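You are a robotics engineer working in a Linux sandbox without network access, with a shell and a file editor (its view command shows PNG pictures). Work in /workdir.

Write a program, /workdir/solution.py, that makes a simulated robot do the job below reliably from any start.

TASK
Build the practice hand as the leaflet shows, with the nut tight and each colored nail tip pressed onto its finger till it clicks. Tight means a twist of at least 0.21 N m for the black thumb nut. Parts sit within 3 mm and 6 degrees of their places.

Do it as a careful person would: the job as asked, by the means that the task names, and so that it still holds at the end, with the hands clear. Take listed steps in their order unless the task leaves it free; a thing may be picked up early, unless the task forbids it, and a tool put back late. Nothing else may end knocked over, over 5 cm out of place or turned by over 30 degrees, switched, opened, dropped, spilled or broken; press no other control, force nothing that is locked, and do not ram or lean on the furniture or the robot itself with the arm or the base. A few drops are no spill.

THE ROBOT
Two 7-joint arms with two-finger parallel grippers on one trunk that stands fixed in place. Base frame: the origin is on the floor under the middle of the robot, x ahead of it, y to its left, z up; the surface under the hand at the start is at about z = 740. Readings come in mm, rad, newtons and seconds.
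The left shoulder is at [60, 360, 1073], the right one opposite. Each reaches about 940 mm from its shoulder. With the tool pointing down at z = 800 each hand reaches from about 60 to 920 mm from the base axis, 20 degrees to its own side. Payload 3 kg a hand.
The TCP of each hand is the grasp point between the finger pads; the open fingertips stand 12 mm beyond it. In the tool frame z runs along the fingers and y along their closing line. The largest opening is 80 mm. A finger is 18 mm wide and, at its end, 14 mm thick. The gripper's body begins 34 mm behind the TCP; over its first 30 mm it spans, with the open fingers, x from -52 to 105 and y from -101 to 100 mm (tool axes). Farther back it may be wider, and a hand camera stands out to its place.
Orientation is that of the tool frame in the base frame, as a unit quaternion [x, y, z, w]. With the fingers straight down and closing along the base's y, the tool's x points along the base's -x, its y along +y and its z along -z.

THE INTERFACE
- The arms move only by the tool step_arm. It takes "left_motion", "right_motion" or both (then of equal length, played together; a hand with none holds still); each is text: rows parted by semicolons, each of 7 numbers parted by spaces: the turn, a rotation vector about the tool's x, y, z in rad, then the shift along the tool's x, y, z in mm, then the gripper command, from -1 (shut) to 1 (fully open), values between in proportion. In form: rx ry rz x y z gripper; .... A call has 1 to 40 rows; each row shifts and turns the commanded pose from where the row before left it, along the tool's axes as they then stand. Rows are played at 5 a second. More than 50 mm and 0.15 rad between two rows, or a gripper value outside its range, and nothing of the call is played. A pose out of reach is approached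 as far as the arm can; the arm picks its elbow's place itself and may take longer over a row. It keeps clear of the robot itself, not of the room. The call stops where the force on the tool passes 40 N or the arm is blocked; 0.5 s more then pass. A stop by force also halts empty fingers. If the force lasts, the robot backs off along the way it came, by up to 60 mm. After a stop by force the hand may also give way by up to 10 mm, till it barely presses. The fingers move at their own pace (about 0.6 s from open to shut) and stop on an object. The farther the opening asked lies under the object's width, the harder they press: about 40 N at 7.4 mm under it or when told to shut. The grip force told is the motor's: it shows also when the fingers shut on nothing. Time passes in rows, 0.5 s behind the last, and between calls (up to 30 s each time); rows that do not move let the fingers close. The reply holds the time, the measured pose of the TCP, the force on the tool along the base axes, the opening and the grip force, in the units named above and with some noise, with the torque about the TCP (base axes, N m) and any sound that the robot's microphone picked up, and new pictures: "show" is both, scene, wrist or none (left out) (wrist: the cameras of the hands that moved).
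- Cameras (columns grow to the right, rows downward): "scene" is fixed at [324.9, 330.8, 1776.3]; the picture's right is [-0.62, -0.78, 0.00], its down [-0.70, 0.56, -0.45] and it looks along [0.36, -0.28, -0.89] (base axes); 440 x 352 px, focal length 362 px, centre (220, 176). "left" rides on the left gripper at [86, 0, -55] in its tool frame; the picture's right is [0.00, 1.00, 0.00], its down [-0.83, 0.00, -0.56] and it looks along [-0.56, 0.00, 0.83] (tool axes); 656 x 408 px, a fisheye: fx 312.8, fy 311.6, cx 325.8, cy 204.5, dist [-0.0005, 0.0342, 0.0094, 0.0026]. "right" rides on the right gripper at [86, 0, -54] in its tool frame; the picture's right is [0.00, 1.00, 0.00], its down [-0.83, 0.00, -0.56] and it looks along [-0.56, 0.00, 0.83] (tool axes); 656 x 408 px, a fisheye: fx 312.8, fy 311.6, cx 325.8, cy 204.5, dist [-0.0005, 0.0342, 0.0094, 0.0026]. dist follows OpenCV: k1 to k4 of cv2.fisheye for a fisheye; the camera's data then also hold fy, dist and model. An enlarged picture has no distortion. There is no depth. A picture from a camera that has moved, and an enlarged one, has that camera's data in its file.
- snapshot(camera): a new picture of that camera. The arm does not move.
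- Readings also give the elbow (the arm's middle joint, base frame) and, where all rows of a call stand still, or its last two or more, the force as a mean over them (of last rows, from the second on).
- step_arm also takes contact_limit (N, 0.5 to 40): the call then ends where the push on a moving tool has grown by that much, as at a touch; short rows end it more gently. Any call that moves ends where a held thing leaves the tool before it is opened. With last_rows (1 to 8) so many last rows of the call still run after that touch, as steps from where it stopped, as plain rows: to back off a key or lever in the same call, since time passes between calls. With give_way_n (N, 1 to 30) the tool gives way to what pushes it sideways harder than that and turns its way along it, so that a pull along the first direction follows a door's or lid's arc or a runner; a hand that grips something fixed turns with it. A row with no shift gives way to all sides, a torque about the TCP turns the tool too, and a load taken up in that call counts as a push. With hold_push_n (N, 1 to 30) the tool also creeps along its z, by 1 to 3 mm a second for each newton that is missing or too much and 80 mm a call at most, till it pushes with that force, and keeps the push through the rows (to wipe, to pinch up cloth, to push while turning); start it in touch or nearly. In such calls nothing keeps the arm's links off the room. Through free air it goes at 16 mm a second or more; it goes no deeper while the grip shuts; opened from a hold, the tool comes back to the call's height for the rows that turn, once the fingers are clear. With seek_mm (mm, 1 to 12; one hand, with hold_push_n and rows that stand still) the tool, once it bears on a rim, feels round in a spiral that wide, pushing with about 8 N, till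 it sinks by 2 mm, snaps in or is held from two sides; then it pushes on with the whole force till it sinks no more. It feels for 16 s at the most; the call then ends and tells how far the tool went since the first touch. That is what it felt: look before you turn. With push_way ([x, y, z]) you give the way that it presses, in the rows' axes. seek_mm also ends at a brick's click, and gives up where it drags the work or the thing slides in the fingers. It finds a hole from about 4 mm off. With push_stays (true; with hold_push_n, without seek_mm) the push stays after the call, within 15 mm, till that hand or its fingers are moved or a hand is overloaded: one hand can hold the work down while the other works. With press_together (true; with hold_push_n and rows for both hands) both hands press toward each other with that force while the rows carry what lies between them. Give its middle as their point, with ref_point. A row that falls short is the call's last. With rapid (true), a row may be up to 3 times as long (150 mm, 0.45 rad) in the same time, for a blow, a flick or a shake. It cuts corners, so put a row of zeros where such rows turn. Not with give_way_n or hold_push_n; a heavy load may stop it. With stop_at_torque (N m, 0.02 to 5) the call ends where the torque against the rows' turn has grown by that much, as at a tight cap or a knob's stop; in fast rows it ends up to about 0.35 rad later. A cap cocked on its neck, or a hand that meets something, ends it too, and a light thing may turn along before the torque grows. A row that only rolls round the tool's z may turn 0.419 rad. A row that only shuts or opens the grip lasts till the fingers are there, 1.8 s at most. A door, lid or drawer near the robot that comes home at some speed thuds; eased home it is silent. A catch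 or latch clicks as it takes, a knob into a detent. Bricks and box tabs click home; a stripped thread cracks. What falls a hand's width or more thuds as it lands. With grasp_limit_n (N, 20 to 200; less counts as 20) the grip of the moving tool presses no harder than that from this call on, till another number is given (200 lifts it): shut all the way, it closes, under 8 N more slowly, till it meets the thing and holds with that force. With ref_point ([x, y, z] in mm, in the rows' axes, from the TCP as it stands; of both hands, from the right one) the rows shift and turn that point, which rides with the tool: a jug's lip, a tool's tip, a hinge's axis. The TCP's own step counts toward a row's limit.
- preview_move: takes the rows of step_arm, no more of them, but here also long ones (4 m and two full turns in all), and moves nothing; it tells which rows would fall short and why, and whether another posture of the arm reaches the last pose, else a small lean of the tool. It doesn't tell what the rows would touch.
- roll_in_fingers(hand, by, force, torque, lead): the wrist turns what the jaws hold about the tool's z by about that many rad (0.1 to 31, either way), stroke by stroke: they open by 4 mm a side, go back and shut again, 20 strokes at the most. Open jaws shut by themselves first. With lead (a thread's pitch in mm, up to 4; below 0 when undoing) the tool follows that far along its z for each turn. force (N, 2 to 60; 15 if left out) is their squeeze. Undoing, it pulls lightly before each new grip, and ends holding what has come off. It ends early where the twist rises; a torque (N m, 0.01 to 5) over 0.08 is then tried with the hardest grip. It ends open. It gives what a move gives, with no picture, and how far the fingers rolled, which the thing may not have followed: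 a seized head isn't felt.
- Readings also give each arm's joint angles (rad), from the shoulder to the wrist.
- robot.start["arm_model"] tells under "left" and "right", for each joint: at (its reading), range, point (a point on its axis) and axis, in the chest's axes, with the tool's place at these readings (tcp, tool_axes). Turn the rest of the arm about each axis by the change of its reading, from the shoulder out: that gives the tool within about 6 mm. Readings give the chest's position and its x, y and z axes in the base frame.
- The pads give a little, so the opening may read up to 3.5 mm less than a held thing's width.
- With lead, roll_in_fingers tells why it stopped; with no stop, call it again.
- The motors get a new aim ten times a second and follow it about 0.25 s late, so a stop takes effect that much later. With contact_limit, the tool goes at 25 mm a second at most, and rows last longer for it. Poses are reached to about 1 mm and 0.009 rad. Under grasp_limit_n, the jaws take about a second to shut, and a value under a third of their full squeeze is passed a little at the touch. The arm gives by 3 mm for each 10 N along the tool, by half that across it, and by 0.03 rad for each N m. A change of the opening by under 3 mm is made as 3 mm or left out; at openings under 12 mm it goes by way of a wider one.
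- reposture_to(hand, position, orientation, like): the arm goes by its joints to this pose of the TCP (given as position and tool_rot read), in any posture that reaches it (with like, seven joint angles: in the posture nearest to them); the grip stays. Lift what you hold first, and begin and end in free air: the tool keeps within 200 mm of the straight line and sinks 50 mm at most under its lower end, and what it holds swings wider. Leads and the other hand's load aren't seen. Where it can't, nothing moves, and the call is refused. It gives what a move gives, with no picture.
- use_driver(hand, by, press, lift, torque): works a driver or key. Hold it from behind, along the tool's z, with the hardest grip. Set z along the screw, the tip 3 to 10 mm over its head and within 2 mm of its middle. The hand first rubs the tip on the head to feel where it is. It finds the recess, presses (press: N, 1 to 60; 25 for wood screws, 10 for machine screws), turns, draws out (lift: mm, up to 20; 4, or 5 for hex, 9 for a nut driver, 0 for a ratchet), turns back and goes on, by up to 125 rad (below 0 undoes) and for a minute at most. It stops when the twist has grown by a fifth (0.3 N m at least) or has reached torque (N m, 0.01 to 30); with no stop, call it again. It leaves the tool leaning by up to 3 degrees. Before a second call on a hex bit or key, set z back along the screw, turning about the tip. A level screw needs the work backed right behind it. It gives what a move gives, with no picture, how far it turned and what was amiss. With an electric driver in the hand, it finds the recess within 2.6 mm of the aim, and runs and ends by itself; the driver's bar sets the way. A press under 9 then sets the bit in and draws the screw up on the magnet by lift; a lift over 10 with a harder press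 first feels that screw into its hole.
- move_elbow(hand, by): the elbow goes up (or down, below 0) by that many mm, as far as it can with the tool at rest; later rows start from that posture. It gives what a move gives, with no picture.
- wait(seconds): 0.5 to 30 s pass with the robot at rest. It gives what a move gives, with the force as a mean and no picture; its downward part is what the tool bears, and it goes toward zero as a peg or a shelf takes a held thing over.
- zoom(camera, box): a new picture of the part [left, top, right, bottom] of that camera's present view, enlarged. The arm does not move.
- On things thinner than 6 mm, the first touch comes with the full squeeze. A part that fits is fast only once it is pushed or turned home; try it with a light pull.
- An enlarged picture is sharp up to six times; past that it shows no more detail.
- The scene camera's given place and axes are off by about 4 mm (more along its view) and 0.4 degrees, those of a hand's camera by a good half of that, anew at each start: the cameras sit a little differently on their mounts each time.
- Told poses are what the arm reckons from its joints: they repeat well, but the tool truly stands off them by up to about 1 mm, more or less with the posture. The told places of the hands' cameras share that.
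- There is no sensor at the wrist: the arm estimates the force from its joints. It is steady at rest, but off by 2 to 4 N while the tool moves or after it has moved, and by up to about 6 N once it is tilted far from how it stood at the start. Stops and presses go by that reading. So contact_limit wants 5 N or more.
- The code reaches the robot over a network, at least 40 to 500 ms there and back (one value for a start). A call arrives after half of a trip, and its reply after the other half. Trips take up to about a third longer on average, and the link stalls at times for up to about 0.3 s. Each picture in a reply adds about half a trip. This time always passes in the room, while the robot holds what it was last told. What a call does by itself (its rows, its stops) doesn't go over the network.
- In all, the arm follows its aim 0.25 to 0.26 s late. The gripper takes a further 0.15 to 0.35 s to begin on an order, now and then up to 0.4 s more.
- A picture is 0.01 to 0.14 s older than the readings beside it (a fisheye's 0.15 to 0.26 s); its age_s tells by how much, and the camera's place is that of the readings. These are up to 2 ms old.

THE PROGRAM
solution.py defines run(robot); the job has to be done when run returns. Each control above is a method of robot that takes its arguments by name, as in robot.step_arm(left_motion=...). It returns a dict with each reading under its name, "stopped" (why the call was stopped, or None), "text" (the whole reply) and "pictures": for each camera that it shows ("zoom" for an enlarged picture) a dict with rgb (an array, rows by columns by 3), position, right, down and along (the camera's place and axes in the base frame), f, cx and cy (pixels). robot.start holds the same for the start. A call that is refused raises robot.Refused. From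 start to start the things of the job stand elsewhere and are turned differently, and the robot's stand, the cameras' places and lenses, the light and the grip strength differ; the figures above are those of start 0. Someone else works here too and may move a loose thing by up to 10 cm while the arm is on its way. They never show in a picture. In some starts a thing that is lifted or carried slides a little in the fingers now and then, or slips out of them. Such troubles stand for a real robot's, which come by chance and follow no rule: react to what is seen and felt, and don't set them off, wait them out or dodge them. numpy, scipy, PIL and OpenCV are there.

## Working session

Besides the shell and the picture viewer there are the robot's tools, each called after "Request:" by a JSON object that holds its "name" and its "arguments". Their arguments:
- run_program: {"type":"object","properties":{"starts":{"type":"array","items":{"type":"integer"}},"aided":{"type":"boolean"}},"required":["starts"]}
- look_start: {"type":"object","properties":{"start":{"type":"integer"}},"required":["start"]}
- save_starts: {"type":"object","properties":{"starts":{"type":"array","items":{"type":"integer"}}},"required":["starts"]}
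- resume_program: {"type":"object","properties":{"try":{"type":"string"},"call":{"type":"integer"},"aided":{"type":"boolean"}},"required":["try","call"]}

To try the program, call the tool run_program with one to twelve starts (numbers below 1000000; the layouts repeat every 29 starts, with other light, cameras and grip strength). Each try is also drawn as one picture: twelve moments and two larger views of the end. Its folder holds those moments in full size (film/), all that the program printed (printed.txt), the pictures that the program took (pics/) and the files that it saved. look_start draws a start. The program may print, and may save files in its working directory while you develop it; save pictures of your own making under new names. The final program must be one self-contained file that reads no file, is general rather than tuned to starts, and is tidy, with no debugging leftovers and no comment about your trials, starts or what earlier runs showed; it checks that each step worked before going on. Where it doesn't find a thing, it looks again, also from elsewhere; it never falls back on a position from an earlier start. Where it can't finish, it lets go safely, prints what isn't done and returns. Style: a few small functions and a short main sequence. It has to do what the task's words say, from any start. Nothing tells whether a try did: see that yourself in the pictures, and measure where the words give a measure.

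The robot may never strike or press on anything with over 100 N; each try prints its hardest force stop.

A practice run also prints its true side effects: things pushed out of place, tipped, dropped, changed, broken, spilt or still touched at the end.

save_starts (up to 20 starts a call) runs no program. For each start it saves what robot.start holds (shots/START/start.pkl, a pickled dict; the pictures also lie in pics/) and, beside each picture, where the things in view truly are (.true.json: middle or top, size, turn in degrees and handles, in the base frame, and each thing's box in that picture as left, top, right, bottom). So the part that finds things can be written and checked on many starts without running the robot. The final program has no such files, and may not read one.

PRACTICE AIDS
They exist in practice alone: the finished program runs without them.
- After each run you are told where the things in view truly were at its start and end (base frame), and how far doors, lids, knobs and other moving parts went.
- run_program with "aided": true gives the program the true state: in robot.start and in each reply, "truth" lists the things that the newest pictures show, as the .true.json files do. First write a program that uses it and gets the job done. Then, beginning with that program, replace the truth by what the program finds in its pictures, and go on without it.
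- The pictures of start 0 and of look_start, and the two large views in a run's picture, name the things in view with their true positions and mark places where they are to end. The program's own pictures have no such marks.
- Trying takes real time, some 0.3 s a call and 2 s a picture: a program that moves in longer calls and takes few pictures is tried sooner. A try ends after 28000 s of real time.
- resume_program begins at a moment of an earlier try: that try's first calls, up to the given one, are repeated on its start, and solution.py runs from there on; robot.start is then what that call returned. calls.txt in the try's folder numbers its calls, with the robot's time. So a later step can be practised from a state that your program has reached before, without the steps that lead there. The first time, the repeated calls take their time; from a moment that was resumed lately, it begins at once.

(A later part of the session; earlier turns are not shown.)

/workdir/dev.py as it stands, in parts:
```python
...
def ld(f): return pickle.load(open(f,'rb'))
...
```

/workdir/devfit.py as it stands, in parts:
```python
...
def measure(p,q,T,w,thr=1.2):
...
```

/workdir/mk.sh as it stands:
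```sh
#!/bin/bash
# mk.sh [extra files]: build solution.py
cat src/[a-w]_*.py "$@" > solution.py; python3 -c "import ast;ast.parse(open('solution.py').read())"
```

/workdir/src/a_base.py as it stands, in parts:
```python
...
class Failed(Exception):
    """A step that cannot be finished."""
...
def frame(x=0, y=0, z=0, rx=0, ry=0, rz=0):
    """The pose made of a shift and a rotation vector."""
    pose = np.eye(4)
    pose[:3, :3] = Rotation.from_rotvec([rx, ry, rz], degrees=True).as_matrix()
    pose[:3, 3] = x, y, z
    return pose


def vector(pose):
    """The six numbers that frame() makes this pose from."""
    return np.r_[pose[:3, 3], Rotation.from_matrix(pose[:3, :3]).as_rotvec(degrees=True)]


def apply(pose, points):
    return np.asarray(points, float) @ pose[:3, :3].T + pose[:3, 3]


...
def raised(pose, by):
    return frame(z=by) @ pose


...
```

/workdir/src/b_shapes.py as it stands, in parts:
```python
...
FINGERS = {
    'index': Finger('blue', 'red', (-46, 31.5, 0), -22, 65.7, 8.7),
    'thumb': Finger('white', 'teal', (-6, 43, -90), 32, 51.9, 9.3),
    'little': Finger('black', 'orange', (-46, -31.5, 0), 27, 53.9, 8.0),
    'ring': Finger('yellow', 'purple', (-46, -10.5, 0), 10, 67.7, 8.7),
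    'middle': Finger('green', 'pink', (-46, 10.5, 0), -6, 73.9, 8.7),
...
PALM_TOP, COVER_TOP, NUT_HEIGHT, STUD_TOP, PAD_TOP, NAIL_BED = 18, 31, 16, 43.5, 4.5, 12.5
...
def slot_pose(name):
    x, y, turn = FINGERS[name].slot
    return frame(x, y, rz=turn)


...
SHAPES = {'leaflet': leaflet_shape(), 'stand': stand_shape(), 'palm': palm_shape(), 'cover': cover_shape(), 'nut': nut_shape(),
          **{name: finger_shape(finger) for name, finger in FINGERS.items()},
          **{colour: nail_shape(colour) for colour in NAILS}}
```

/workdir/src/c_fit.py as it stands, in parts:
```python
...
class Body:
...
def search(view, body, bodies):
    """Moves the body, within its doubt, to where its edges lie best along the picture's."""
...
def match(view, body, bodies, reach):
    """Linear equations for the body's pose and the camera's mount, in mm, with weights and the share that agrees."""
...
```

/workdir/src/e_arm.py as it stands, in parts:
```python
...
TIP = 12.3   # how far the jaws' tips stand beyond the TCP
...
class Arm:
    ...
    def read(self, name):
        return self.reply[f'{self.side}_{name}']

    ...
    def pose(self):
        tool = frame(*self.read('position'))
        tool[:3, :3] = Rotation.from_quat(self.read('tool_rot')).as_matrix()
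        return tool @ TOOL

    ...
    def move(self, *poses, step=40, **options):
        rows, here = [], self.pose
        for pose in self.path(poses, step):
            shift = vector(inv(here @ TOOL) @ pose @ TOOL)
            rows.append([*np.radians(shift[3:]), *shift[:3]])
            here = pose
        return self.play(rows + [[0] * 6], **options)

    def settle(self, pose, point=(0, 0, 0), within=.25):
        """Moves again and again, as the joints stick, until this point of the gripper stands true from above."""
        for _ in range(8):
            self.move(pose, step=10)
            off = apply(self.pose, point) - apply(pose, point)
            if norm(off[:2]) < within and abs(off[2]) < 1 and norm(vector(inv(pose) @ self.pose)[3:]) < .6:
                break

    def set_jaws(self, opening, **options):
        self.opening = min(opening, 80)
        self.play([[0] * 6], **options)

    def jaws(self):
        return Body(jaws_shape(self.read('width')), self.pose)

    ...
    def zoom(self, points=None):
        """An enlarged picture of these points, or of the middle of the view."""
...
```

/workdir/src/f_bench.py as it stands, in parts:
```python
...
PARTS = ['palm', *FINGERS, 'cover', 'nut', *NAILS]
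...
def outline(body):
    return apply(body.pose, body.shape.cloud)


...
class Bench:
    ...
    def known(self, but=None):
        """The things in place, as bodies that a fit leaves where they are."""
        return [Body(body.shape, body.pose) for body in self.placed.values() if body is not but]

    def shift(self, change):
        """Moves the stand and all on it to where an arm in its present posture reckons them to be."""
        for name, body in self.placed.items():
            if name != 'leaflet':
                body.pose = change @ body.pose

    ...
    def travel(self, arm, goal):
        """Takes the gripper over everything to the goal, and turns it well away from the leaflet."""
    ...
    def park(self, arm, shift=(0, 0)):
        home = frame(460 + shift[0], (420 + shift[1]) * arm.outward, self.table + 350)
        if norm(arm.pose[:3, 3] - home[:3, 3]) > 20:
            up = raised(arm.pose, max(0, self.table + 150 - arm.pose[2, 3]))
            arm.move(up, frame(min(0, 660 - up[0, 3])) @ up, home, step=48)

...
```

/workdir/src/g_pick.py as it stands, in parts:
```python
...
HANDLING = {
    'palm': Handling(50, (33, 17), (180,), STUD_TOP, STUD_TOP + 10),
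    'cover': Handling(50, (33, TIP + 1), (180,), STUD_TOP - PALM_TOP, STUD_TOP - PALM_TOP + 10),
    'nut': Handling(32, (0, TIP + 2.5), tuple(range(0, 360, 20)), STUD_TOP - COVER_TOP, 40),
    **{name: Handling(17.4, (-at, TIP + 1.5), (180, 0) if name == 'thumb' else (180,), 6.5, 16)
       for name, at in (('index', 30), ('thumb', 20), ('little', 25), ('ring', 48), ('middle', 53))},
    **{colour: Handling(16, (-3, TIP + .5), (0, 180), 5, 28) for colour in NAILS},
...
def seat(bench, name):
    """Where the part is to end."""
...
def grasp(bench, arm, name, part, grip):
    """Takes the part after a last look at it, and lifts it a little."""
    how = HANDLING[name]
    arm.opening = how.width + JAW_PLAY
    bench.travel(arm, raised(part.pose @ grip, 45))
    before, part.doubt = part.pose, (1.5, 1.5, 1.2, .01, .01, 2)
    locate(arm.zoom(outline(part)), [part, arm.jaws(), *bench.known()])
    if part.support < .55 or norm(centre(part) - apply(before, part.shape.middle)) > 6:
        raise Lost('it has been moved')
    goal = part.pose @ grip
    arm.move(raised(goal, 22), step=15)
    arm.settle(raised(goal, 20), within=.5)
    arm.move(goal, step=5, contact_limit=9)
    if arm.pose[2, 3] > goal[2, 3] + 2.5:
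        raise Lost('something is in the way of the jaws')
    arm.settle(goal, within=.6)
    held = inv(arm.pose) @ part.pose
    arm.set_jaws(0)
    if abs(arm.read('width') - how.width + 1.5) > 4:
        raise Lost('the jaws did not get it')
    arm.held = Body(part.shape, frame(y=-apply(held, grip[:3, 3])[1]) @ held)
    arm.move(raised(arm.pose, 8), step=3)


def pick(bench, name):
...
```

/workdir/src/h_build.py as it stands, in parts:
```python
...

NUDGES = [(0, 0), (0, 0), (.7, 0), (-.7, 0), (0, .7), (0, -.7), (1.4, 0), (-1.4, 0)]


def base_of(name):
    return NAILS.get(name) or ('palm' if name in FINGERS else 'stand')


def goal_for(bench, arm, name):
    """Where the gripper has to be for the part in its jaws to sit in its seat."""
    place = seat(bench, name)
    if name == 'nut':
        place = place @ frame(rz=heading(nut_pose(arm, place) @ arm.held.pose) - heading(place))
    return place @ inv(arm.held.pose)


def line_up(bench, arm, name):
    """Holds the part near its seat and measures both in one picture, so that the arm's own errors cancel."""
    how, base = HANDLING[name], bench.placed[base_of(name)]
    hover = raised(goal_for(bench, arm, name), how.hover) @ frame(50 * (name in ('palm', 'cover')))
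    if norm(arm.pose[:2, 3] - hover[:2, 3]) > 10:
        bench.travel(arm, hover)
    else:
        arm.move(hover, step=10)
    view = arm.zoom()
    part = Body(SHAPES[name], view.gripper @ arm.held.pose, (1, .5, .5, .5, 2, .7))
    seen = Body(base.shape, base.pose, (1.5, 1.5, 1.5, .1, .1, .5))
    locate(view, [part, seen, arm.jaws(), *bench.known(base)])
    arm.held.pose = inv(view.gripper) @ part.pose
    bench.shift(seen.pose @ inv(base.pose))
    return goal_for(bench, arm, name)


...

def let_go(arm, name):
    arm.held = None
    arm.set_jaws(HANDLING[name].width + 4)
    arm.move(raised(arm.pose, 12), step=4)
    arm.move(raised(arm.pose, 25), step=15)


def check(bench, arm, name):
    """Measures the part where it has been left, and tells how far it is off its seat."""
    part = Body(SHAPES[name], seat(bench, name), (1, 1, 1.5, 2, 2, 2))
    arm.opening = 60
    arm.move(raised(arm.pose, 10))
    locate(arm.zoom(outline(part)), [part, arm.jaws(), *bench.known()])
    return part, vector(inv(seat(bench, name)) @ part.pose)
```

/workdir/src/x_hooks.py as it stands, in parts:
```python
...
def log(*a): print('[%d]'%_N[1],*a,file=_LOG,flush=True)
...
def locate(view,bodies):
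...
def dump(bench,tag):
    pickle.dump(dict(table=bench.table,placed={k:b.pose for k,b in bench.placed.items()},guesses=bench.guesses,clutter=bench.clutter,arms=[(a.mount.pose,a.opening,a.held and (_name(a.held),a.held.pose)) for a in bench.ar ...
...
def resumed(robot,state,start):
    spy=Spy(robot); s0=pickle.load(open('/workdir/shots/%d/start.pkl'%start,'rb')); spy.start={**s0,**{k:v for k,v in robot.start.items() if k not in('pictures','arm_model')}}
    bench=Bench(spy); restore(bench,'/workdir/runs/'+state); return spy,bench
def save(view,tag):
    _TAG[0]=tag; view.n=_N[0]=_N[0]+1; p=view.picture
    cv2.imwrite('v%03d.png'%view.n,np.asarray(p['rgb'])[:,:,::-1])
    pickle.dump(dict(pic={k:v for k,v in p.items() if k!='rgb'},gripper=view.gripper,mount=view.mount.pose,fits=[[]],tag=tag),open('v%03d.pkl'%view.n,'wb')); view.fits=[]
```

Request:
{"name": "run_program", "arguments": {"starts": [5]}}

```text
start 5: the program ran to its end; ended at 343 s after 209 calls; force stops 5, the hardest at 43 N; side effects: whand thumb is still touched; picture: runs/013_start5/film.png
truly, at the start (base frame, mm): practice hand palm middle [611.0, 450.0, 749.0], turned -86.0 degrees; practice hand cover middle [557.0, 304.0, 746.0], turned -53.0 degrees; practice thumb middle [762.0, -287.0, 749.0], turned -4.0 degrees; practice index finger middle [435.0, -386.0, 749.0], turned 62.0 degrees; practice middle finger middle [620.0, -292.0, 749.0], turned -5.0 degrees; practice ring finger middle [739.0, -181.0, 749.0], turned 135.0 degrees; practice little finger middle [677.0, -528.0, 749.0], turned -25.0 degrees; black thumb nut middle [483.0, 182.0, 748.0], turned 15.0 degrees; teal nail tip middle [790.0, 167.0, 762.0], turned -89.0 degrees; red nail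 tip middle [788.0, 302.0, 762.0], turned -89.0 degrees; pink nail tip middle [789.0, 212.0, 762.0], turned -89.0 degrees; purple nail tip middle [790.0, 122.0, 762.0], turned -89.0 degrees; orange nail tip middle [789.0, 257.0, 762.0], turned -89.0 degrees; nail tip holder middle [791.0, 212.0, 751.0], turned -89.0 degrees
truly, at the end (base frame, mm): practice hand palm middle [695.0, -40.0, 771.0], turned -89.0 degrees; practice hand cover middle [557.0, 304.0, 746.0], turned -53.0 degrees; practice thumb middle [673.0, 16.0, 790.0], turned -148.0 degrees; practice index finger middle [623.0, 3.0, 775.0], turned -113.0 degrees; practice middle finger middle [620.0, -292.0, 749.0], turned -5.0 degrees; practice ring finger middle [739.0, -181.0, 749.0], turned 135.0 degrees; practice little finger middle [677.0, -528.0, 749.0], turned -25.0 degrees; black thumb nut middle [483.0, 182.0, 748.0], turned 15.0 degrees; teal nail tip middle [790.0, 167.0, 762.0], turned -89.0 degrees; red nail tip middle [788.0, 302.0, 762.0], turned -89.0 degrees; pink nail tip middle [789.0, 212.0, 762.0], turned -89.0 degrees; purple nail tip middle [790.0, 122.0, 762.0], turned -89.0 degrees; orange nail tip middle [789.0, 257.0, 762.0], turned -89.0 degrees; nail tip holder middle [791.0, 212.0, 751.0], turned -89.0 degrees; leaflet middle [965.0, -41.0, 873.0], turned -98.0 degrees
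```

```bash
cd /workdir && cat > lg.sh <<'E'
#!/bin/bash
# lg.sh run [from]: compact log
sed -e 's/stopped in row \([0-9]*\) ([a-z]* hand): /r\1 /' -e 's/; the commanded pose.*//' -e 's/the force on the tool changed by as much as was asked/contact/' -e 's/(the readings are from after the stop)//' -e 's/  */ /g' -e "s/{'contact_limit': \([0-9]*\)}/cl\1/" -e 's/step_arm //' runs/$1*/log.txt | tail -n +${2:-1} | cut -c1-220
E
chmod +x lg.sh; ./lg.sh 013 8 | head -60
```

```text
[8] fit v4 jaws moved [ 0.24 0.03 -0.14 -0. -0. 0. ] at [651.15 -29.71 880.86 0.04 -0.18 120.02] sup 0.91
[8] fit v4 stand moved [ 0.13 0.63 0.11 0.01 -0. 0.09] at [691.43 -39.22 760.86 0.01 -0.02 0.17] sup 0.97
[8] cal True [-2.11 -0.1 0.56 0.03 0.03 0.21] [691.07 -39.59 760.75 0.02 -0.01 -0.06] 0.972027972027972
[11] fit v5 jaws moved [-4.96 1.79 2.02 0. 0. -0. ] at [646.83 -27.04 881.33 0.44 0.01 0.21] sup 0.95
[11] fit v5 stand moved [-0.03 -1.65 1.14 -0. 0. 0.17] at [691.03 -41.24 761.89 0.01 -0.01 0.11] sup 0.97
[13] fit v6 jaws moved [ 0.23 0. -0.14 0. 0. -0. ] at [ 651.39 -30.5 881.96 0.06 -0.2 -119.69] sup 0.88
[13] fit v6 stand moved [ 0.07 0.28 0.54 -0. -0. 0.01] at [691.1 -40.96 762.43 0.01 -0.01 0.12] sup 0.97
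[13] cal True [-1.94 2.93 4.41 -0.02 0.07 -0.07] [691.04 -41.11 762.13 0. -0. 0.21] 0.9734265734265735
[13] STATE cal
[16] fit v7 palm moved [-0.24 -1.67 0.37 -0. -0. -3.81] at [607.84 449.65 740.5 -0. -0. 4.19] sup 0.99
[18] fit v8 palm moved [-0.43 -0.34 -0.78 -0. -0. 0.01] at [607.44 449.28 739.72 -0. -0. 4.21] sup 0.99
[22] left cl9 t 55.5 [640.5, 451.4, 756.5] F [0.5, 0.5, 1.4] w 64.0 STOP None {}
[25] palm held left [ 33.2 -0.13 -16.85 -0.34 0.55 179.96] 50.3
[27] fit v9 palm moved [-0.46 -0.06 0.43 -0.2 -0.02 -0.25] at [641.74 -41.72 816.19 -0.29 0.22 0.15] sup 0.97
[27] fit v9 stand moved [-0.25 0.21 -0.21 -0.1 -0.01 -0.02] at [690.79 -40.9 761.93 -0.1 -0.02 0.18] sup 0.94
[37] left cl7 t 86.0 [724.8, -41.0, 778.5] F [-1.3, 1.3, 1.1] w 50.3 STOP r25 contact
[37] lower palm (0, 0) left 0.022581805651725517 held [ 33.65 -0.06 -16.43 -0.31 0.23 179.72]
[42] fit v10 palm moved [-0.47 0.55 0.08 0. -0.04 0.04] at [690.31 -40.36 762.01 -0.09 -0.06 0.23] sup 0.99
[42] palm OFF [-0.47 0.55 0.08 0. -0.04 0.04] 0.9927140255009107
[42] STATE palm
[46] fit v11 index moved [ 0.18 0.71 -0.12 -0. -0. 4.14] at [ 414.22 -371.71 740.01 0. -0. 152.14] sup 0.95
[48] fit v12 index moved [ 0.02 0.17 -0.47 0. -0. 0.04] at [ 414.12 -371.85 739.54 0. -0. 152.18] sup 0.99
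[51] right cl9 t 111.5 [440.4, -386.3, 753.2] F [-0.1, -1.2, 2.3] w 31.4 STOP None {}
[54] index held right [ -29.7 -0.25 -14.03 0.52 -0.61 -179.69] 16.6
[56] fit v13 index moved [-0.28 -0.28 0.27 -0.05 -0.04 -0.52] at [645.35 -10.16 781.94 -0.07 -0.48 -22.58] sup 0.94
[56] fit v13 palm moved [ 0.22 1.12 -0.88 0.04 0.02 -0.26] at [690.53 -39.24 761.13 -0.05 -0.04 -0.03] sup 0.99
[66] right cl7 t 138.1 [617.5, 3.4, 778.8] F [-0.3, -1.8, 6.6] w 16.6 STOP None {}
[66] lower index (0, 0) left -0.3554197756211579 held [-29.43 0.02 -13.76 -0.46 0.53 179.79]
[71] fit v14 index moved [ 0.27 0.34 0.67 0.52 -0.57 -0.17] at [644.92 -7.5 766.24 0.36 -0.71 -22.2 ] sup 0.89
[71] index OFF [ 0.27 0.34 0.67 0.52 -0.57 -0.17] 0.8900343642611683
[71] STATE index
[74] fit v15 thumb moved [ 1.96 0.14 -0.64 -0. -0. 1.7 ] at [ 760.1 -267.96 739.49 0. -0. 85.7 ] sup 0.94
[76] fit v16 thumb moved [-0. -0. 0. 0. -0. 0.] at [ 760.1 -267.96 739.49 0. -0. 85.7 ] sup 0.00
[76] LOST it has been moved
[79] fit v17 thumb moved [-1.28 4.03 -0.28 -0. -0. 2.34] at [ 686.76 -251.57 739.85 -0. -0. 102.34] sup 0.93
[81] fit v18 thumb moved [-0.71 0.26 -1. -0. -0. 0.07] at [ 686.66 -252.32 738.85 0. -0. 102.41] sup 0.99
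[85] right cl9 t 173.3 [690.8, -271.6, 753.0] F [0.3, -0.9, 2.0] w 31.4 STOP None {}
[88] thumb held right [ -19.8 -0.02 -14.15 -0. 0. -179.93] 17.8
[89] right {} t 179.1 [690.6, -263.9, 795.2] F [1.1, -0.4, 1.9] w 0.0 STOP r3 the held thing left the tool
[89] LOST it slipped out of the jaws
[92] fit v19 thumb moved [ 3.46 0.13 -0.7 -0. -0. 3.47] at [ 685.61 -256.92 739.44 0. -0. 99.47] sup 0.95
[94] fit v20 thumb moved [-0.56 -0.14 -0.48 -0. -0. 0.05] at [ 685.84 -257.46 738.96 0. -0. 99.52] sup 0.99
[101] right cl9 t 197.9 [688.6, -276.7, 753.0] F [0.7, -0.2, 2.1] w 31.1 STOP None {}
[105] thumb held right [-20.12 0.09 -13.46 0.39 0.09 179.7 ] 17.8
[107] fit v21 thumb moved [ 0.1 0.02 0.15 -0.09 -0.35 0.02] at [684.96 3.35 782.23 -0.24 -0.69 -58.07] sup 0.89
[107] fit v21 palm moved [ 0.15 -0.14 -0.18 0.03 0.02 -0.08] at [690.68 -39.39 760.95 -0.02 -0.02 -0.11] sup 0.98
[117] right cl7 t 224.8 [674.3, 22.0, 789.6] F [-1.4, -2.0, 5.7] w 17.8 STOP r2 the force on the tool passed its limit at 43 N 
[117] lower thumb (0, 0) left 10.667528872530738 held [-20.22 0.07 -13.3 0.95 -0.05 179.72]
[120] fit v22 thumb moved [ 0.02 0.01 -0. -0.03 -0.05 0.09] at [685.23 3.35 781.64 -0.15 -0.18 -57.87] sup 0.87
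[120] fit v22 palm moved [ 0.69 -1.19 0.16 0.03 0.02 -0.13] at [691.37 -40.58 761.1 0. -0. -0.25] sup 0.98
[130] right cl7 t 241.5 [674.9, 21.0, 789.7] F [-0.7, -0.6, 4.0] w 17.8 STOP r3 the force on the tool passed its limit at 42 N 
[130] lower thumb (0, 0) left 10.557815770850311 held [-20.25 0.05 -13.31 1.02 -0.1 179.81]
[133] fit v23 thumb moved [0.01 0.03 0.03 0. 0.01 0.04] at [685.82 1.98 782.16 -0.17 -0.1 -58.24] sup 0.89
[133] fit v23 palm moved [ 0.15 0.15 0.17 0.01 0.01 -0.06] at [691.52 -40.44 761.27 0.01 0.01 -0.3 ] sup 0.97
[143] right cl7 t 258.2 [675.9, 21.0, 790.0] F [1.1, -0.5, 5.4] w 17.8 STOP r4 contact
[143] lower thumb (0.7, 0) left 10.703242066310168 held [-20.26 0.03 -13.27 1.01 -0.1 179.85]
[146] fit v24 thumb moved [ 0.02 0.01 0.02 -0.03 0.01 0.01] at [685.84 2.61 782.02 -0.21 0.12 -58.06] sup 0.90
[146] fit v24 palm moved [-0.14 -0.06 -0.2 0.01 0. 0. ] at [691.38 -40.5 761.07 0.03 0.01 -0.3 ] sup 0.98
[156] right cl7 t 274.9 [676.3, 19.7, 789.8] F [1.3, 0.0, 5.8] w 17.8 STOP r4 contact
[156] lower thumb (-0.7, 0) left 10.730887906154862 held [-20.28 0.02 -13.25 0.99 -0.14 179.86]
```

```bash
cd /workdir && python3 - <<'E'
import re
t=open('runs/013_start5/texts.txt').read()
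for blk in re.split(r'\n(?=\[\d+\] )',t):
    n=int(re.match(r'\[(\d+)\]',blk).group(1))
    if 27<n<38 or 56<n<67:
        h='left' if 'left_motion' in blk else 'right'
        print(n,re.search(r"motion': '([^']*)",blk).group(1)[:52],re.search(h+r'_position: (.*)',blk).group(1),re.search(h+r'_tool_rot: (.*)',blk).group(1))
E
cat > t7.py <<'E'
from dev import *
from scipy.spatial import cKDTree
done={'palm':Body(SHAPES['palm'],np.eye(4)),'stand':Body(SHAPES['stand'],np.eye(4))}
def dist(pose,op,pts):
    l=apply(inv(pose),pts); l[:,1]=abs(l[:,1]); h=op/2; out=[]
    for lo,hi in [((-9,h,-TIP),(9,h+14.5,8)),((-11,h+8,8),(11,h+38,34))]:
        d=np.maximum(np.maximum(np.array(lo)-l,l-np.array(hi)),0); out.append(norm(d,axis=1).min())
    return np.array(out)
for n,f in FINGERS.items():
    s=slot_pose(n)@frame(z=PAD_TOP,rz=f.splay)
    pts=np.vstack([outline(b) for b in done.values()]); pts=pts[pts[:,2]>5]
    print(n,f.length,[(at,dist(s@frame(-at,0,TIP+1.5),2*f.radius+3,pts).round(1).tolist()) for at in range(20,int(f.length),4)])
    done[n]=Body(SHAPES[n],s)
E
python3 t7.py
```

```text
28 0.00115 0.00115 -0.00042 9.79613 -0.09794 0.10366 -1 [724.3, -40.4, 825.4] [1.0, 0.003, 0.002, 0.001]
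29 -0.00225 -0.00026 -0.00214 0.06871 0.21972 1.42331 - [724.6, -40.7, 823.7] [1.0, 0.007, 0.002, 0.001]
30 -0.00227 -0.00028 0.00586 -0.22206 -0.08043 -0.27847 [724.6, -40.6, 824.1] [1.0, 0.003, 0.003, 0.001]
31 -0.00225 -0.00226 -0.00214 -0.22514 0.02054 0.12128  [723.9, -40.9, 823.6] [1.0, 0.002, 0.0, 0.004]
32 0.00373 0.00377 -0.00412 0.47683 -0.27293 -0.37962 - [724.7, -40.6, 824.5] [1.0, 0.007, 0.004, 0.001]
33 -0.00225 -0.00428 0.00585 -0.32872 0.01652 0.52001 - [724.8, -40.6, 824.2] [1.0, 0.003, 0.001, 0.004]
34 0.00374 0.00176 -0.00212 -0.42484 0.01781 0.22189 -1 [723.5, -40.7, 824.1] [1.0, 0.003, -0.002, 0.001]
35 -0.00229 0.00774 -0.00212 0.87666 -0.07285 0.11893 - [724.9, -40.8, 823.6] [1.0, 0.003, 0.005, 0.001]
36 -0.00223 -0.00626 -0.00215 -0.51940 -0.18024 -0.3829 [724.0, -40.1, 823.7] [1.0, 0.007, 0.003, 0.003]
37 0.00007 -0.00009 0.00024 0.00363 0.01008 1.96776 -1. [724.8, -41.0, 778.5] [1.0, 0.002, 0.0, 0.001]
57 0.00106 -0.00760 -0.01167 -1.58107 -1.68425 0.11033  [617.5, 3.6, 788.7] [0.982, -0.187, 0.0, 0.004]
58 0.00132 0.00451 0.00446 -0.20653 0.33156 1.04691 -1. [616.8, 2.8, 787.6] [0.982, -0.187, 0.0, 0.004]
59 0.00132 0.00451 0.00446 0.15211 -0.66104 -0.06039 -1 [617.5, 3.2, 787.7] [0.981, -0.193, 0.006, 0.003]
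60 -0.00288 -0.00686 -0.00775 -0.35289 -0.02809 0.03992 [616.7, 4.0, 787.6] [0.982, -0.188, 0.0, 0.005]
61 0.00329 0.00414 0.00250 0.68698 0.41693 -0.05003 -1. [617.8, 3.3, 787.4] [0.982, -0.188, 0.004, 0.003]
62 -0.00215 -0.00296 0.00246 -0.59157 0.17333 -0.25999  [617.0, 3.8, 788.6] [0.982, -0.188, 0.004, 0.003]
63 -0.00215 -0.00296 0.00246 0.32571 0.33721 0.94903 -1 [617.1, 2.4, 787.1] [0.981, -0.192, 0.001, 0.007]
64 0.00687 0.00144 -0.00574 -0.28078 -0.91289 -0.56898  [617.1, 3.7, 787.5] [0.982, -0.188, 0.001, 0.001]
65 -0.00494 0.00369 0.00247 0.20472 0.28561 -0.15449 -1 [617.3, 3.3, 787.9] [0.982, -0.188, 0.004, 0.003]
66 -0.00036 -0.00049 0.00041 -0.03763 -0.00994 1.79047  [617.5, 3.4, 778.8] [0.981, -0.193, 0.003, 0.003]
index 65.7 [(20, [9.5, 14.5]), (24, [13.4, 17.0]), (28, [17.3, 19.9]), (32, [21.3, 23.2]), (36, [25.2, 26.7]), (40, [29.2, 30.3]), (44, [33.2, 34.0]), (48, [37.2, 37.8]), (52, [41.2, 41.6]), (56, [45.2, 45.4]), (60, [49.2, 49.3]), (64, [53.2, 53.2])]
thumb 51.9 [(20, [0.0, 4.1]), (24, [0.3, 4.1]), (28, [3.8, 4.1]), (32, [7.1, 4.2]), (36, [10.5, 4.6]), (40, [14.2, 5.1]), (44, [17.1, 5.8]), (48, [19.5, 6.6])]
little 53.9 [(20, [8.3, 13.7]), (24, [12.3, 15.9]), (28, [16.3, 18.8]), (32, [20.3, 22.0]), (36, [24.3, 25.4]), (40, [28.3, 29.0]), (44, [32.3, 32.7]), (48, [36.3, 36.4]), (52, [40.3, 40.2])]
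ring 67.7 [(20, [0.0, 4.1]), (24, [0.0, 4.1]), (28, [0.0, 4.2]), (32, [0.0, 4.2]), (36, [0.0, 4.2]), (40, [0.0, 4.3]), (44, [0.0, 5.2]), (48, [0.0, 5.5]), (52, [0.8, 5.5]), (56, [2.1, 5.5]), (60, [3.4, 5.5]), (64, [4.5, 5.8])]
middle 73.9 [(20, [0.0, 4.1]), (24, [0.0, 4.1]), (28, [0.0, 4.2]), (32, [0.0, 4.2]), (36, [0.0, 4.2]), (40, [0.0, 4.2]), (44, [0.0, 4.5]), (48, [0.0, 5.2]), (52, [0.2, 5.5]), (56, [0.9, 5.5]), (60, [1.9, 5.5]), (64, [3.1, 5.5]), (68, [4.7, 5.5]), (72, [5.8, 5.5])]
```

```bash
cd /workdir && cat > src/y_exp.py <<'E'
def run(robot):
    bench=Bench(robot); out=[]
    rng=np.random.default_rng(1)
    for arm in bench.arms:
        for other in bench.arms: bench.park(other)
        for yaw in (160,-150,0):
            base=frame(640,0,860,rz=yaw); arm.move(base)
            for mode,exc in (('plain',None),('up',frame(z=6)),('mix',frame(2,3,6,.7,.7,1)),('big',frame(4,6,8,2,2,3))):
                for rep in range(2):
                    goal=base@frame(*rng.normal(size=3)*4,0,0,rng.normal()*2); arm.move(raised(goal,10)); E=[]
                    for k in range(5):
                        if exc is None or k==0: arm.move(goal,step=10)
                        else: arm.move(goal@exc,goal,step=4)
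                        E.append(vector(inv(goal)@arm.pose))
                    arm.move(raised(goal,-3),step=2,contact_limit=7); E.append(vector(inv(raised(goal,-3))@arm.pose))
                    out.append((mode,E))
    pickle.dump(out,open('settle.pkl','wb'))
E
./mk.sh src/x_hooks.py src/y_exp.py
```

```text
(no output)
```

Request:
{"name": "run_program", "arguments": {"starts": [5]}}

```text
start 5: the program ran to its end; ended at 578 s after 345 calls; force stops 0; side effects: none; picture: runs/014_start5/film.png
truly, at the start (base frame, mm): practice hand palm middle [611.0, 450.0, 749.0], turned -86.0 degrees; practice hand cover middle [557.0, 304.0, 746.0], turned -53.0 degrees; practice thumb middle [762.0, -287.0, 749.0], turned -4.0 degrees; practice index finger middle [435.0, -386.0, 749.0], turned 62.0 degrees; practice middle finger middle [620.0, -292.0, 749.0], turned -5.0 degrees; practice ring finger middle [739.0, -181.0, 749.0], turned 135.0 degrees; practice little finger middle [677.0, -528.0, 749.0], turned -25.0 degrees; black thumb nut middle [483.0, 182.0, 748.0], turned 15.0 degrees; teal nail tip middle [790.0, 167.0, 762.0], turned -89.0 degrees; red nail tip middle [788.0, 302.0, 762.0], turned -89.0 degrees; pink nail tip middle [789.0, 212.0, 762.0], turned -89.0 degrees; purple nail tip middle [790.0, 122.0, 762.0], turned -89.0 degrees; orange nail tip middle [789.0, 257.0, 762.0], turned -89.0 degrees; nail tip holder middle [791.0, 212.0, 751.0], turned -89.0 degrees
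truly, at the end (base frame, mm): practice hand palm middle [611.0, 450.0, 749.0], turned -86.0 degrees; practice hand cover middle [557.0, 304.0, 746.0], turned -53.0 degrees; practice thumb middle [762.0, -287.0, 749.0], turned -4.0 degrees; practice index finger middle [435.0, -386.0, 749.0], turned 62.0 degrees; practice middle finger middle [620.0, -292.0, 749.0], turned -5.0 degrees; practice ring finger middle [739.0, -181.0, 749.0], turned 135.0 degrees; practice little finger middle [677.0, -528.0, 749.0], turned -25.0 degrees; black thumb nut middle [483.0, 182.0, 748.0], turned 15.0 degrees; teal nail tip middle [790.0, 167.0, 762.0], turned -89.0 degrees; red nail tip middle [788.0, 302.0, 762.0], turned -89.0 degrees; pink nail tip middle [789.0, 212.0, 762.0], turned -89.0 degrees; purple nail tip middle [790.0, 122.0, 762.0], turned -89.0 degrees; orange nail tip middle [789.0, 257.0, 762.0], turned -89.0 degrees; nail tip holder middle [791.0, 212.0, 751.0], turned -89.0 degrees; leaflet middle [965.0, -41.0, 873.0], turned -98.0 degrees
```

```bash
cd /workdir && python3 - <<'E'
from dev import *
o=ld(sorted(glob.glob('runs/*/settle.pkl'))[-1])
for m in ('plain','up','mix','big'):
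    E=np.array([e for k,e in o if k==m]); print(m); print(np.sqrt((E**2).mean(0)))
E
```

```text
plain
[[0.42 0.42 0.27 0.18 0.2  0.17]
 [0.32 0.54 0.38 0.2  0.22 0.2 ]
 [0.38 0.31 0.32 0.1  0.23 0.25]
 [0.53 0.39 0.4  0.19 0.12 0.19]
 [0.23 0.18 0.46 0.18 0.13 0.21]
 [0.51 0.34 0.39 0.14 0.2  0.2 ]]
up
[[0.45 0.4  0.29 0.12 0.29 0.18]
 [0.46 0.4  0.32 0.21 0.2  0.28]
 [0.54 0.48 0.41 0.24 0.16 0.19]
 [0.29 0.33 0.3  0.28 0.21 0.24]
 [0.41 0.32 0.32 0.24 0.17 0.16]
 [0.64 0.38 0.49 0.19 0.22 0.17]]
mix
[[0.4  0.37 0.56 0.18 0.13 0.2 ]
 [0.36 0.47 0.43 0.17 0.17 0.26]
 [0.32 0.23 0.32 0.2  0.2  0.21]
 [0.29 0.37 0.37 0.18 0.17 0.2 ]
 [0.41 0.29 0.32 0.17 0.24 0.21]
 [0.46 0.4  0.38 0.18 0.23 0.14]]
big
[[0.39 0.34 0.4  0.22 0.11 0.14]
 [0.44 0.4  0.42 0.23 0.2  0.17]
 [0.34 0.28 0.5  0.19 0.2  0.19]
 [0.35 0.39 0.27 0.18 0.21 0.14]
 [0.43 0.41 0.33 0.17 0.2  0.16]
 [0.43 0.56 0.36 0.16 0.18 0.14]]
```

```bash
cd /workdir && python3 - <<'E'
p='src/e_arm.py'; s=open(p).read()
a=s.index("    def settle("); b=s.index("    def set_jaws(")
s=s[:a]+s[b:]
open(p,'w').write(s)
p='src/g_pick.py'; s=open(p).read()
s=s.replace("""    arm.move(raised(goal, 22), step=15)
    arm.settle(raised(goal, 20), within=.5)
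""","""    arm.move(raised(goal, 22), step=12)
""").replace("    arm.settle(goal, within=.6)\n","")
s=s.replace("(('index', 30), ('thumb', 20), ('little', 25), ('ring', 48), ('middle', 53))","(('index', 28), ('thumb', 30), ('little', 24), ('ring', 50), ('middle', 55))")
s=s.replace("(180, 0) if name == 'thumb' else (180,), 6.5, 16)","(180, 0) if name == 'thumb' else (180,), 6, 16)")
open(p,'w').write(s)
p='src/h_build.py'; s=open(p).read()
a=s.index("def line_up("); b=s.index("def let_go(")
s=s[:a]+'''def measure(bench, arm, name, slide):
    """Finds the part in the jaws and its seat in one picture, so that the arm's own errors cancel."""
    view, base = arm.zoom(), bench.placed[base_of(name)]
    part = Body(SHAPES[name], view.gripper @ arm.held.pose, (slide, .5, slide / 2, .5, 2 * slide, .7))
    seen = Body(base.shape, base.pose, (1.5, 1.5, 1.5, .1, .1, .5))
    locate(view, [part, seen, arm.jaws(), *bench.known(base)])
    arm.held.pose = inv(view.gripper) @ part.pose
    bench.shift(seen.pose @ inv(base.pose))
    return part


def line_up(bench, arm, name):
    """Brings the part near its seat and tells where the gripper has to go from there."""
    hover = raised(goal_for(bench, arm, name), HANDLING[name].hover) @ frame(50 * (name in ('palm', 'cover')))
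    if norm(arm.pose[:2, 3] - hover[:2, 3]) > 10:
        bench.travel(arm, hover)
    else:
        arm.move(hover, step=10)
    measure(bench, arm, name, 1.5)
    return goal_for(bench, arm, name)


def circle_in(arm, entry, radius):
    """Sinks past a rim in small circles, which make up for the arm's scatter."""
    turns = np.linspace(0, 1, 33)
    arm.move(*(frame(radius * np.cos(8 * np.pi * t), radius * np.sin(8 * np.pi * t), 1 - 3 * t) @ entry for t in turns),
             raised(entry, -2))


def lower(bench, arm, name, short=2):
    """Lowers the part onto its pins or into its slot, till it is at most this short of its seat."""
    how = HANDLING[name]
    for radius in (.7, .7, 1.2, 1.7):
        goal = line_up(bench, arm, name)
        arm.move(raised(goal, how.hover), raised(goal, how.entry + 3), step=10)
        circle_in(arm, raised(goal, how.entry), radius)
        log('circled',vector(inv(goal)@arm.pose),arm.read('force'))
        arm.move(raised(goal, -1), step=2, contact_limit=7)
        log('lower',name,radius,'left',vector(inv(goal)@arm.pose),'held',vector(arm.held.pose))
        part = measure(bench, arm, name, 1)
        off = vector(inv(seat(bench, name)) @ part.pose); log('off',off)
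        if off[2] < short:
            return
        arm.move(raised(arm.pose, how.hover - (arm.pose[2, 3] - goal[2, 3])), step=4)
    raise Failed('it does not go in')


'''+s[b:]
s=s.replace("NUDGES = [(0, 0), (0, 0), (.7, 0), (-.7, 0), (0, .7), (0, -.7), (1.4, 0), (-1.4, 0)]\n\n\n","")
s=s.replace("arm.set_jaws(HANDLING[name].width + 4)","arm.set_jaws(arm.read('width') + 3.5)")
open(p,'w').write(s)
E
cat > src/y_exp.py <<'E'
def run(robot):
    robot,bench=resumed(robot,'013_start5/state_index.pkl',5)
    for name in PARTS[2:8]:
      _TAG[0]=name
      for attempt in range(3):
        try:
            arm=pick(bench,name); log(name,'held',arm.side,vector(arm.held.pose),arm.read('width'))
            if name=='nut':
                lower(bench,arm,'nut',13); dump(bench,'nuton'); save(arm.zoom(),'nuton'); return
            lower(bench,arm,name)
            let_go(arm,name); part,off=check(bench,arm,name); log(name,'OFF',off,part.support); bench.placed[name]=part; dump(bench,name)
            if part.support<.6: return
            break
        except Lost as e:
            log('LOST',e)
            for arm in bench.arms:
                if arm.held is not None:
                    bench.guesses[name].insert(0,arm.pose@arm.held.pose); arm.held=None
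        except Exception as e:
            log('EXC',traceback.format_exc()); return
      else: return
E
./mk.sh src/x_hooks.py src/y_exp.py
```

```text
(no output)
```

Request:
{"name": "resume_program", "arguments": {"try": "013_start5", "call": 71}}

```text
start 5: the program ran to its end; ended at 515 s after 158 calls; force stops 0; side effects: whand nut is still touched; picture: runs/015_start5/film.png
truly, at the start (base frame, mm): practice hand palm middle [611.0, 450.0, 749.0], turned -86.0 degrees; practice hand cover middle [557.0, 304.0, 746.0], turned -53.0 degrees; practice thumb middle [762.0, -287.0, 749.0], turned -4.0 degrees; practice index finger middle [435.0, -386.0, 749.0], turned 62.0 degrees; practice middle finger middle [620.0, -292.0, 749.0], turned -5.0 degrees; practice ring finger middle [739.0, -181.0, 749.0], turned 135.0 degrees; practice little finger middle [677.0, -528.0, 749.0], turned -25.0 degrees; black thumb nut middle [483.0, 182.0, 748.0], turned 15.0 degrees; teal nail tip middle [790.0, 167.0, 762.0], turned -89.0 degrees; red nail tip middle [788.0, 302.0, 762.0], turned -89.0 degrees; pink nail tip middle [789.0, 212.0, 762.0], turned -89.0 degrees; purple nail tip middle [790.0, 122.0, 762.0], turned -89.0 degrees; orange nail tip middle [789.0, 257.0, 762.0], turned -89.0 degrees; nail tip holder middle [791.0, 212.0, 751.0], turned -89.0 degrees
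truly, at the end (base frame, mm): practice hand palm middle [694.0, -39.0, 771.0], turned -91.0 degrees; practice hand cover middle [694.0, -39.0, 786.0], turned -90.0 degrees; practice thumb middle [672.0, 17.0, 775.0], turned -147.0 degrees; practice index finger middle [623.0, 5.0, 775.0], turned -114.0 degrees; practice middle finger middle [615.0, -26.0, 775.0], turned -96.0 degrees; practice ring finger middle [619.0, -56.0, 775.0], turned -78.0 degrees; practice little finger middle [629.0, -83.0, 775.0], turned -62.0 degrees; black thumb nut middle [691.0, -40.0, 808.0], turned -21.0 degrees; teal nail tip middle [790.0, 167.0, 762.0], turned -89.0 degrees; red nail tip middle [788.0, 302.0, 762.0], turned -89.0 degrees; pink nail tip middle [789.0, 212.0, 762.0], turned -89.0 degrees; purple nail tip middle [790.0, 122.0, 762.0], turned -89.0 degrees; orange nail tip middle [789.0, 257.0, 762.0], turned -89.0 degrees; leaflet middle [965.0, -41.0, 873.0], turned -98.0 degrees; nail tip holder middle [791.0, 212.0, 751.0], turned -89.0 degrees
```

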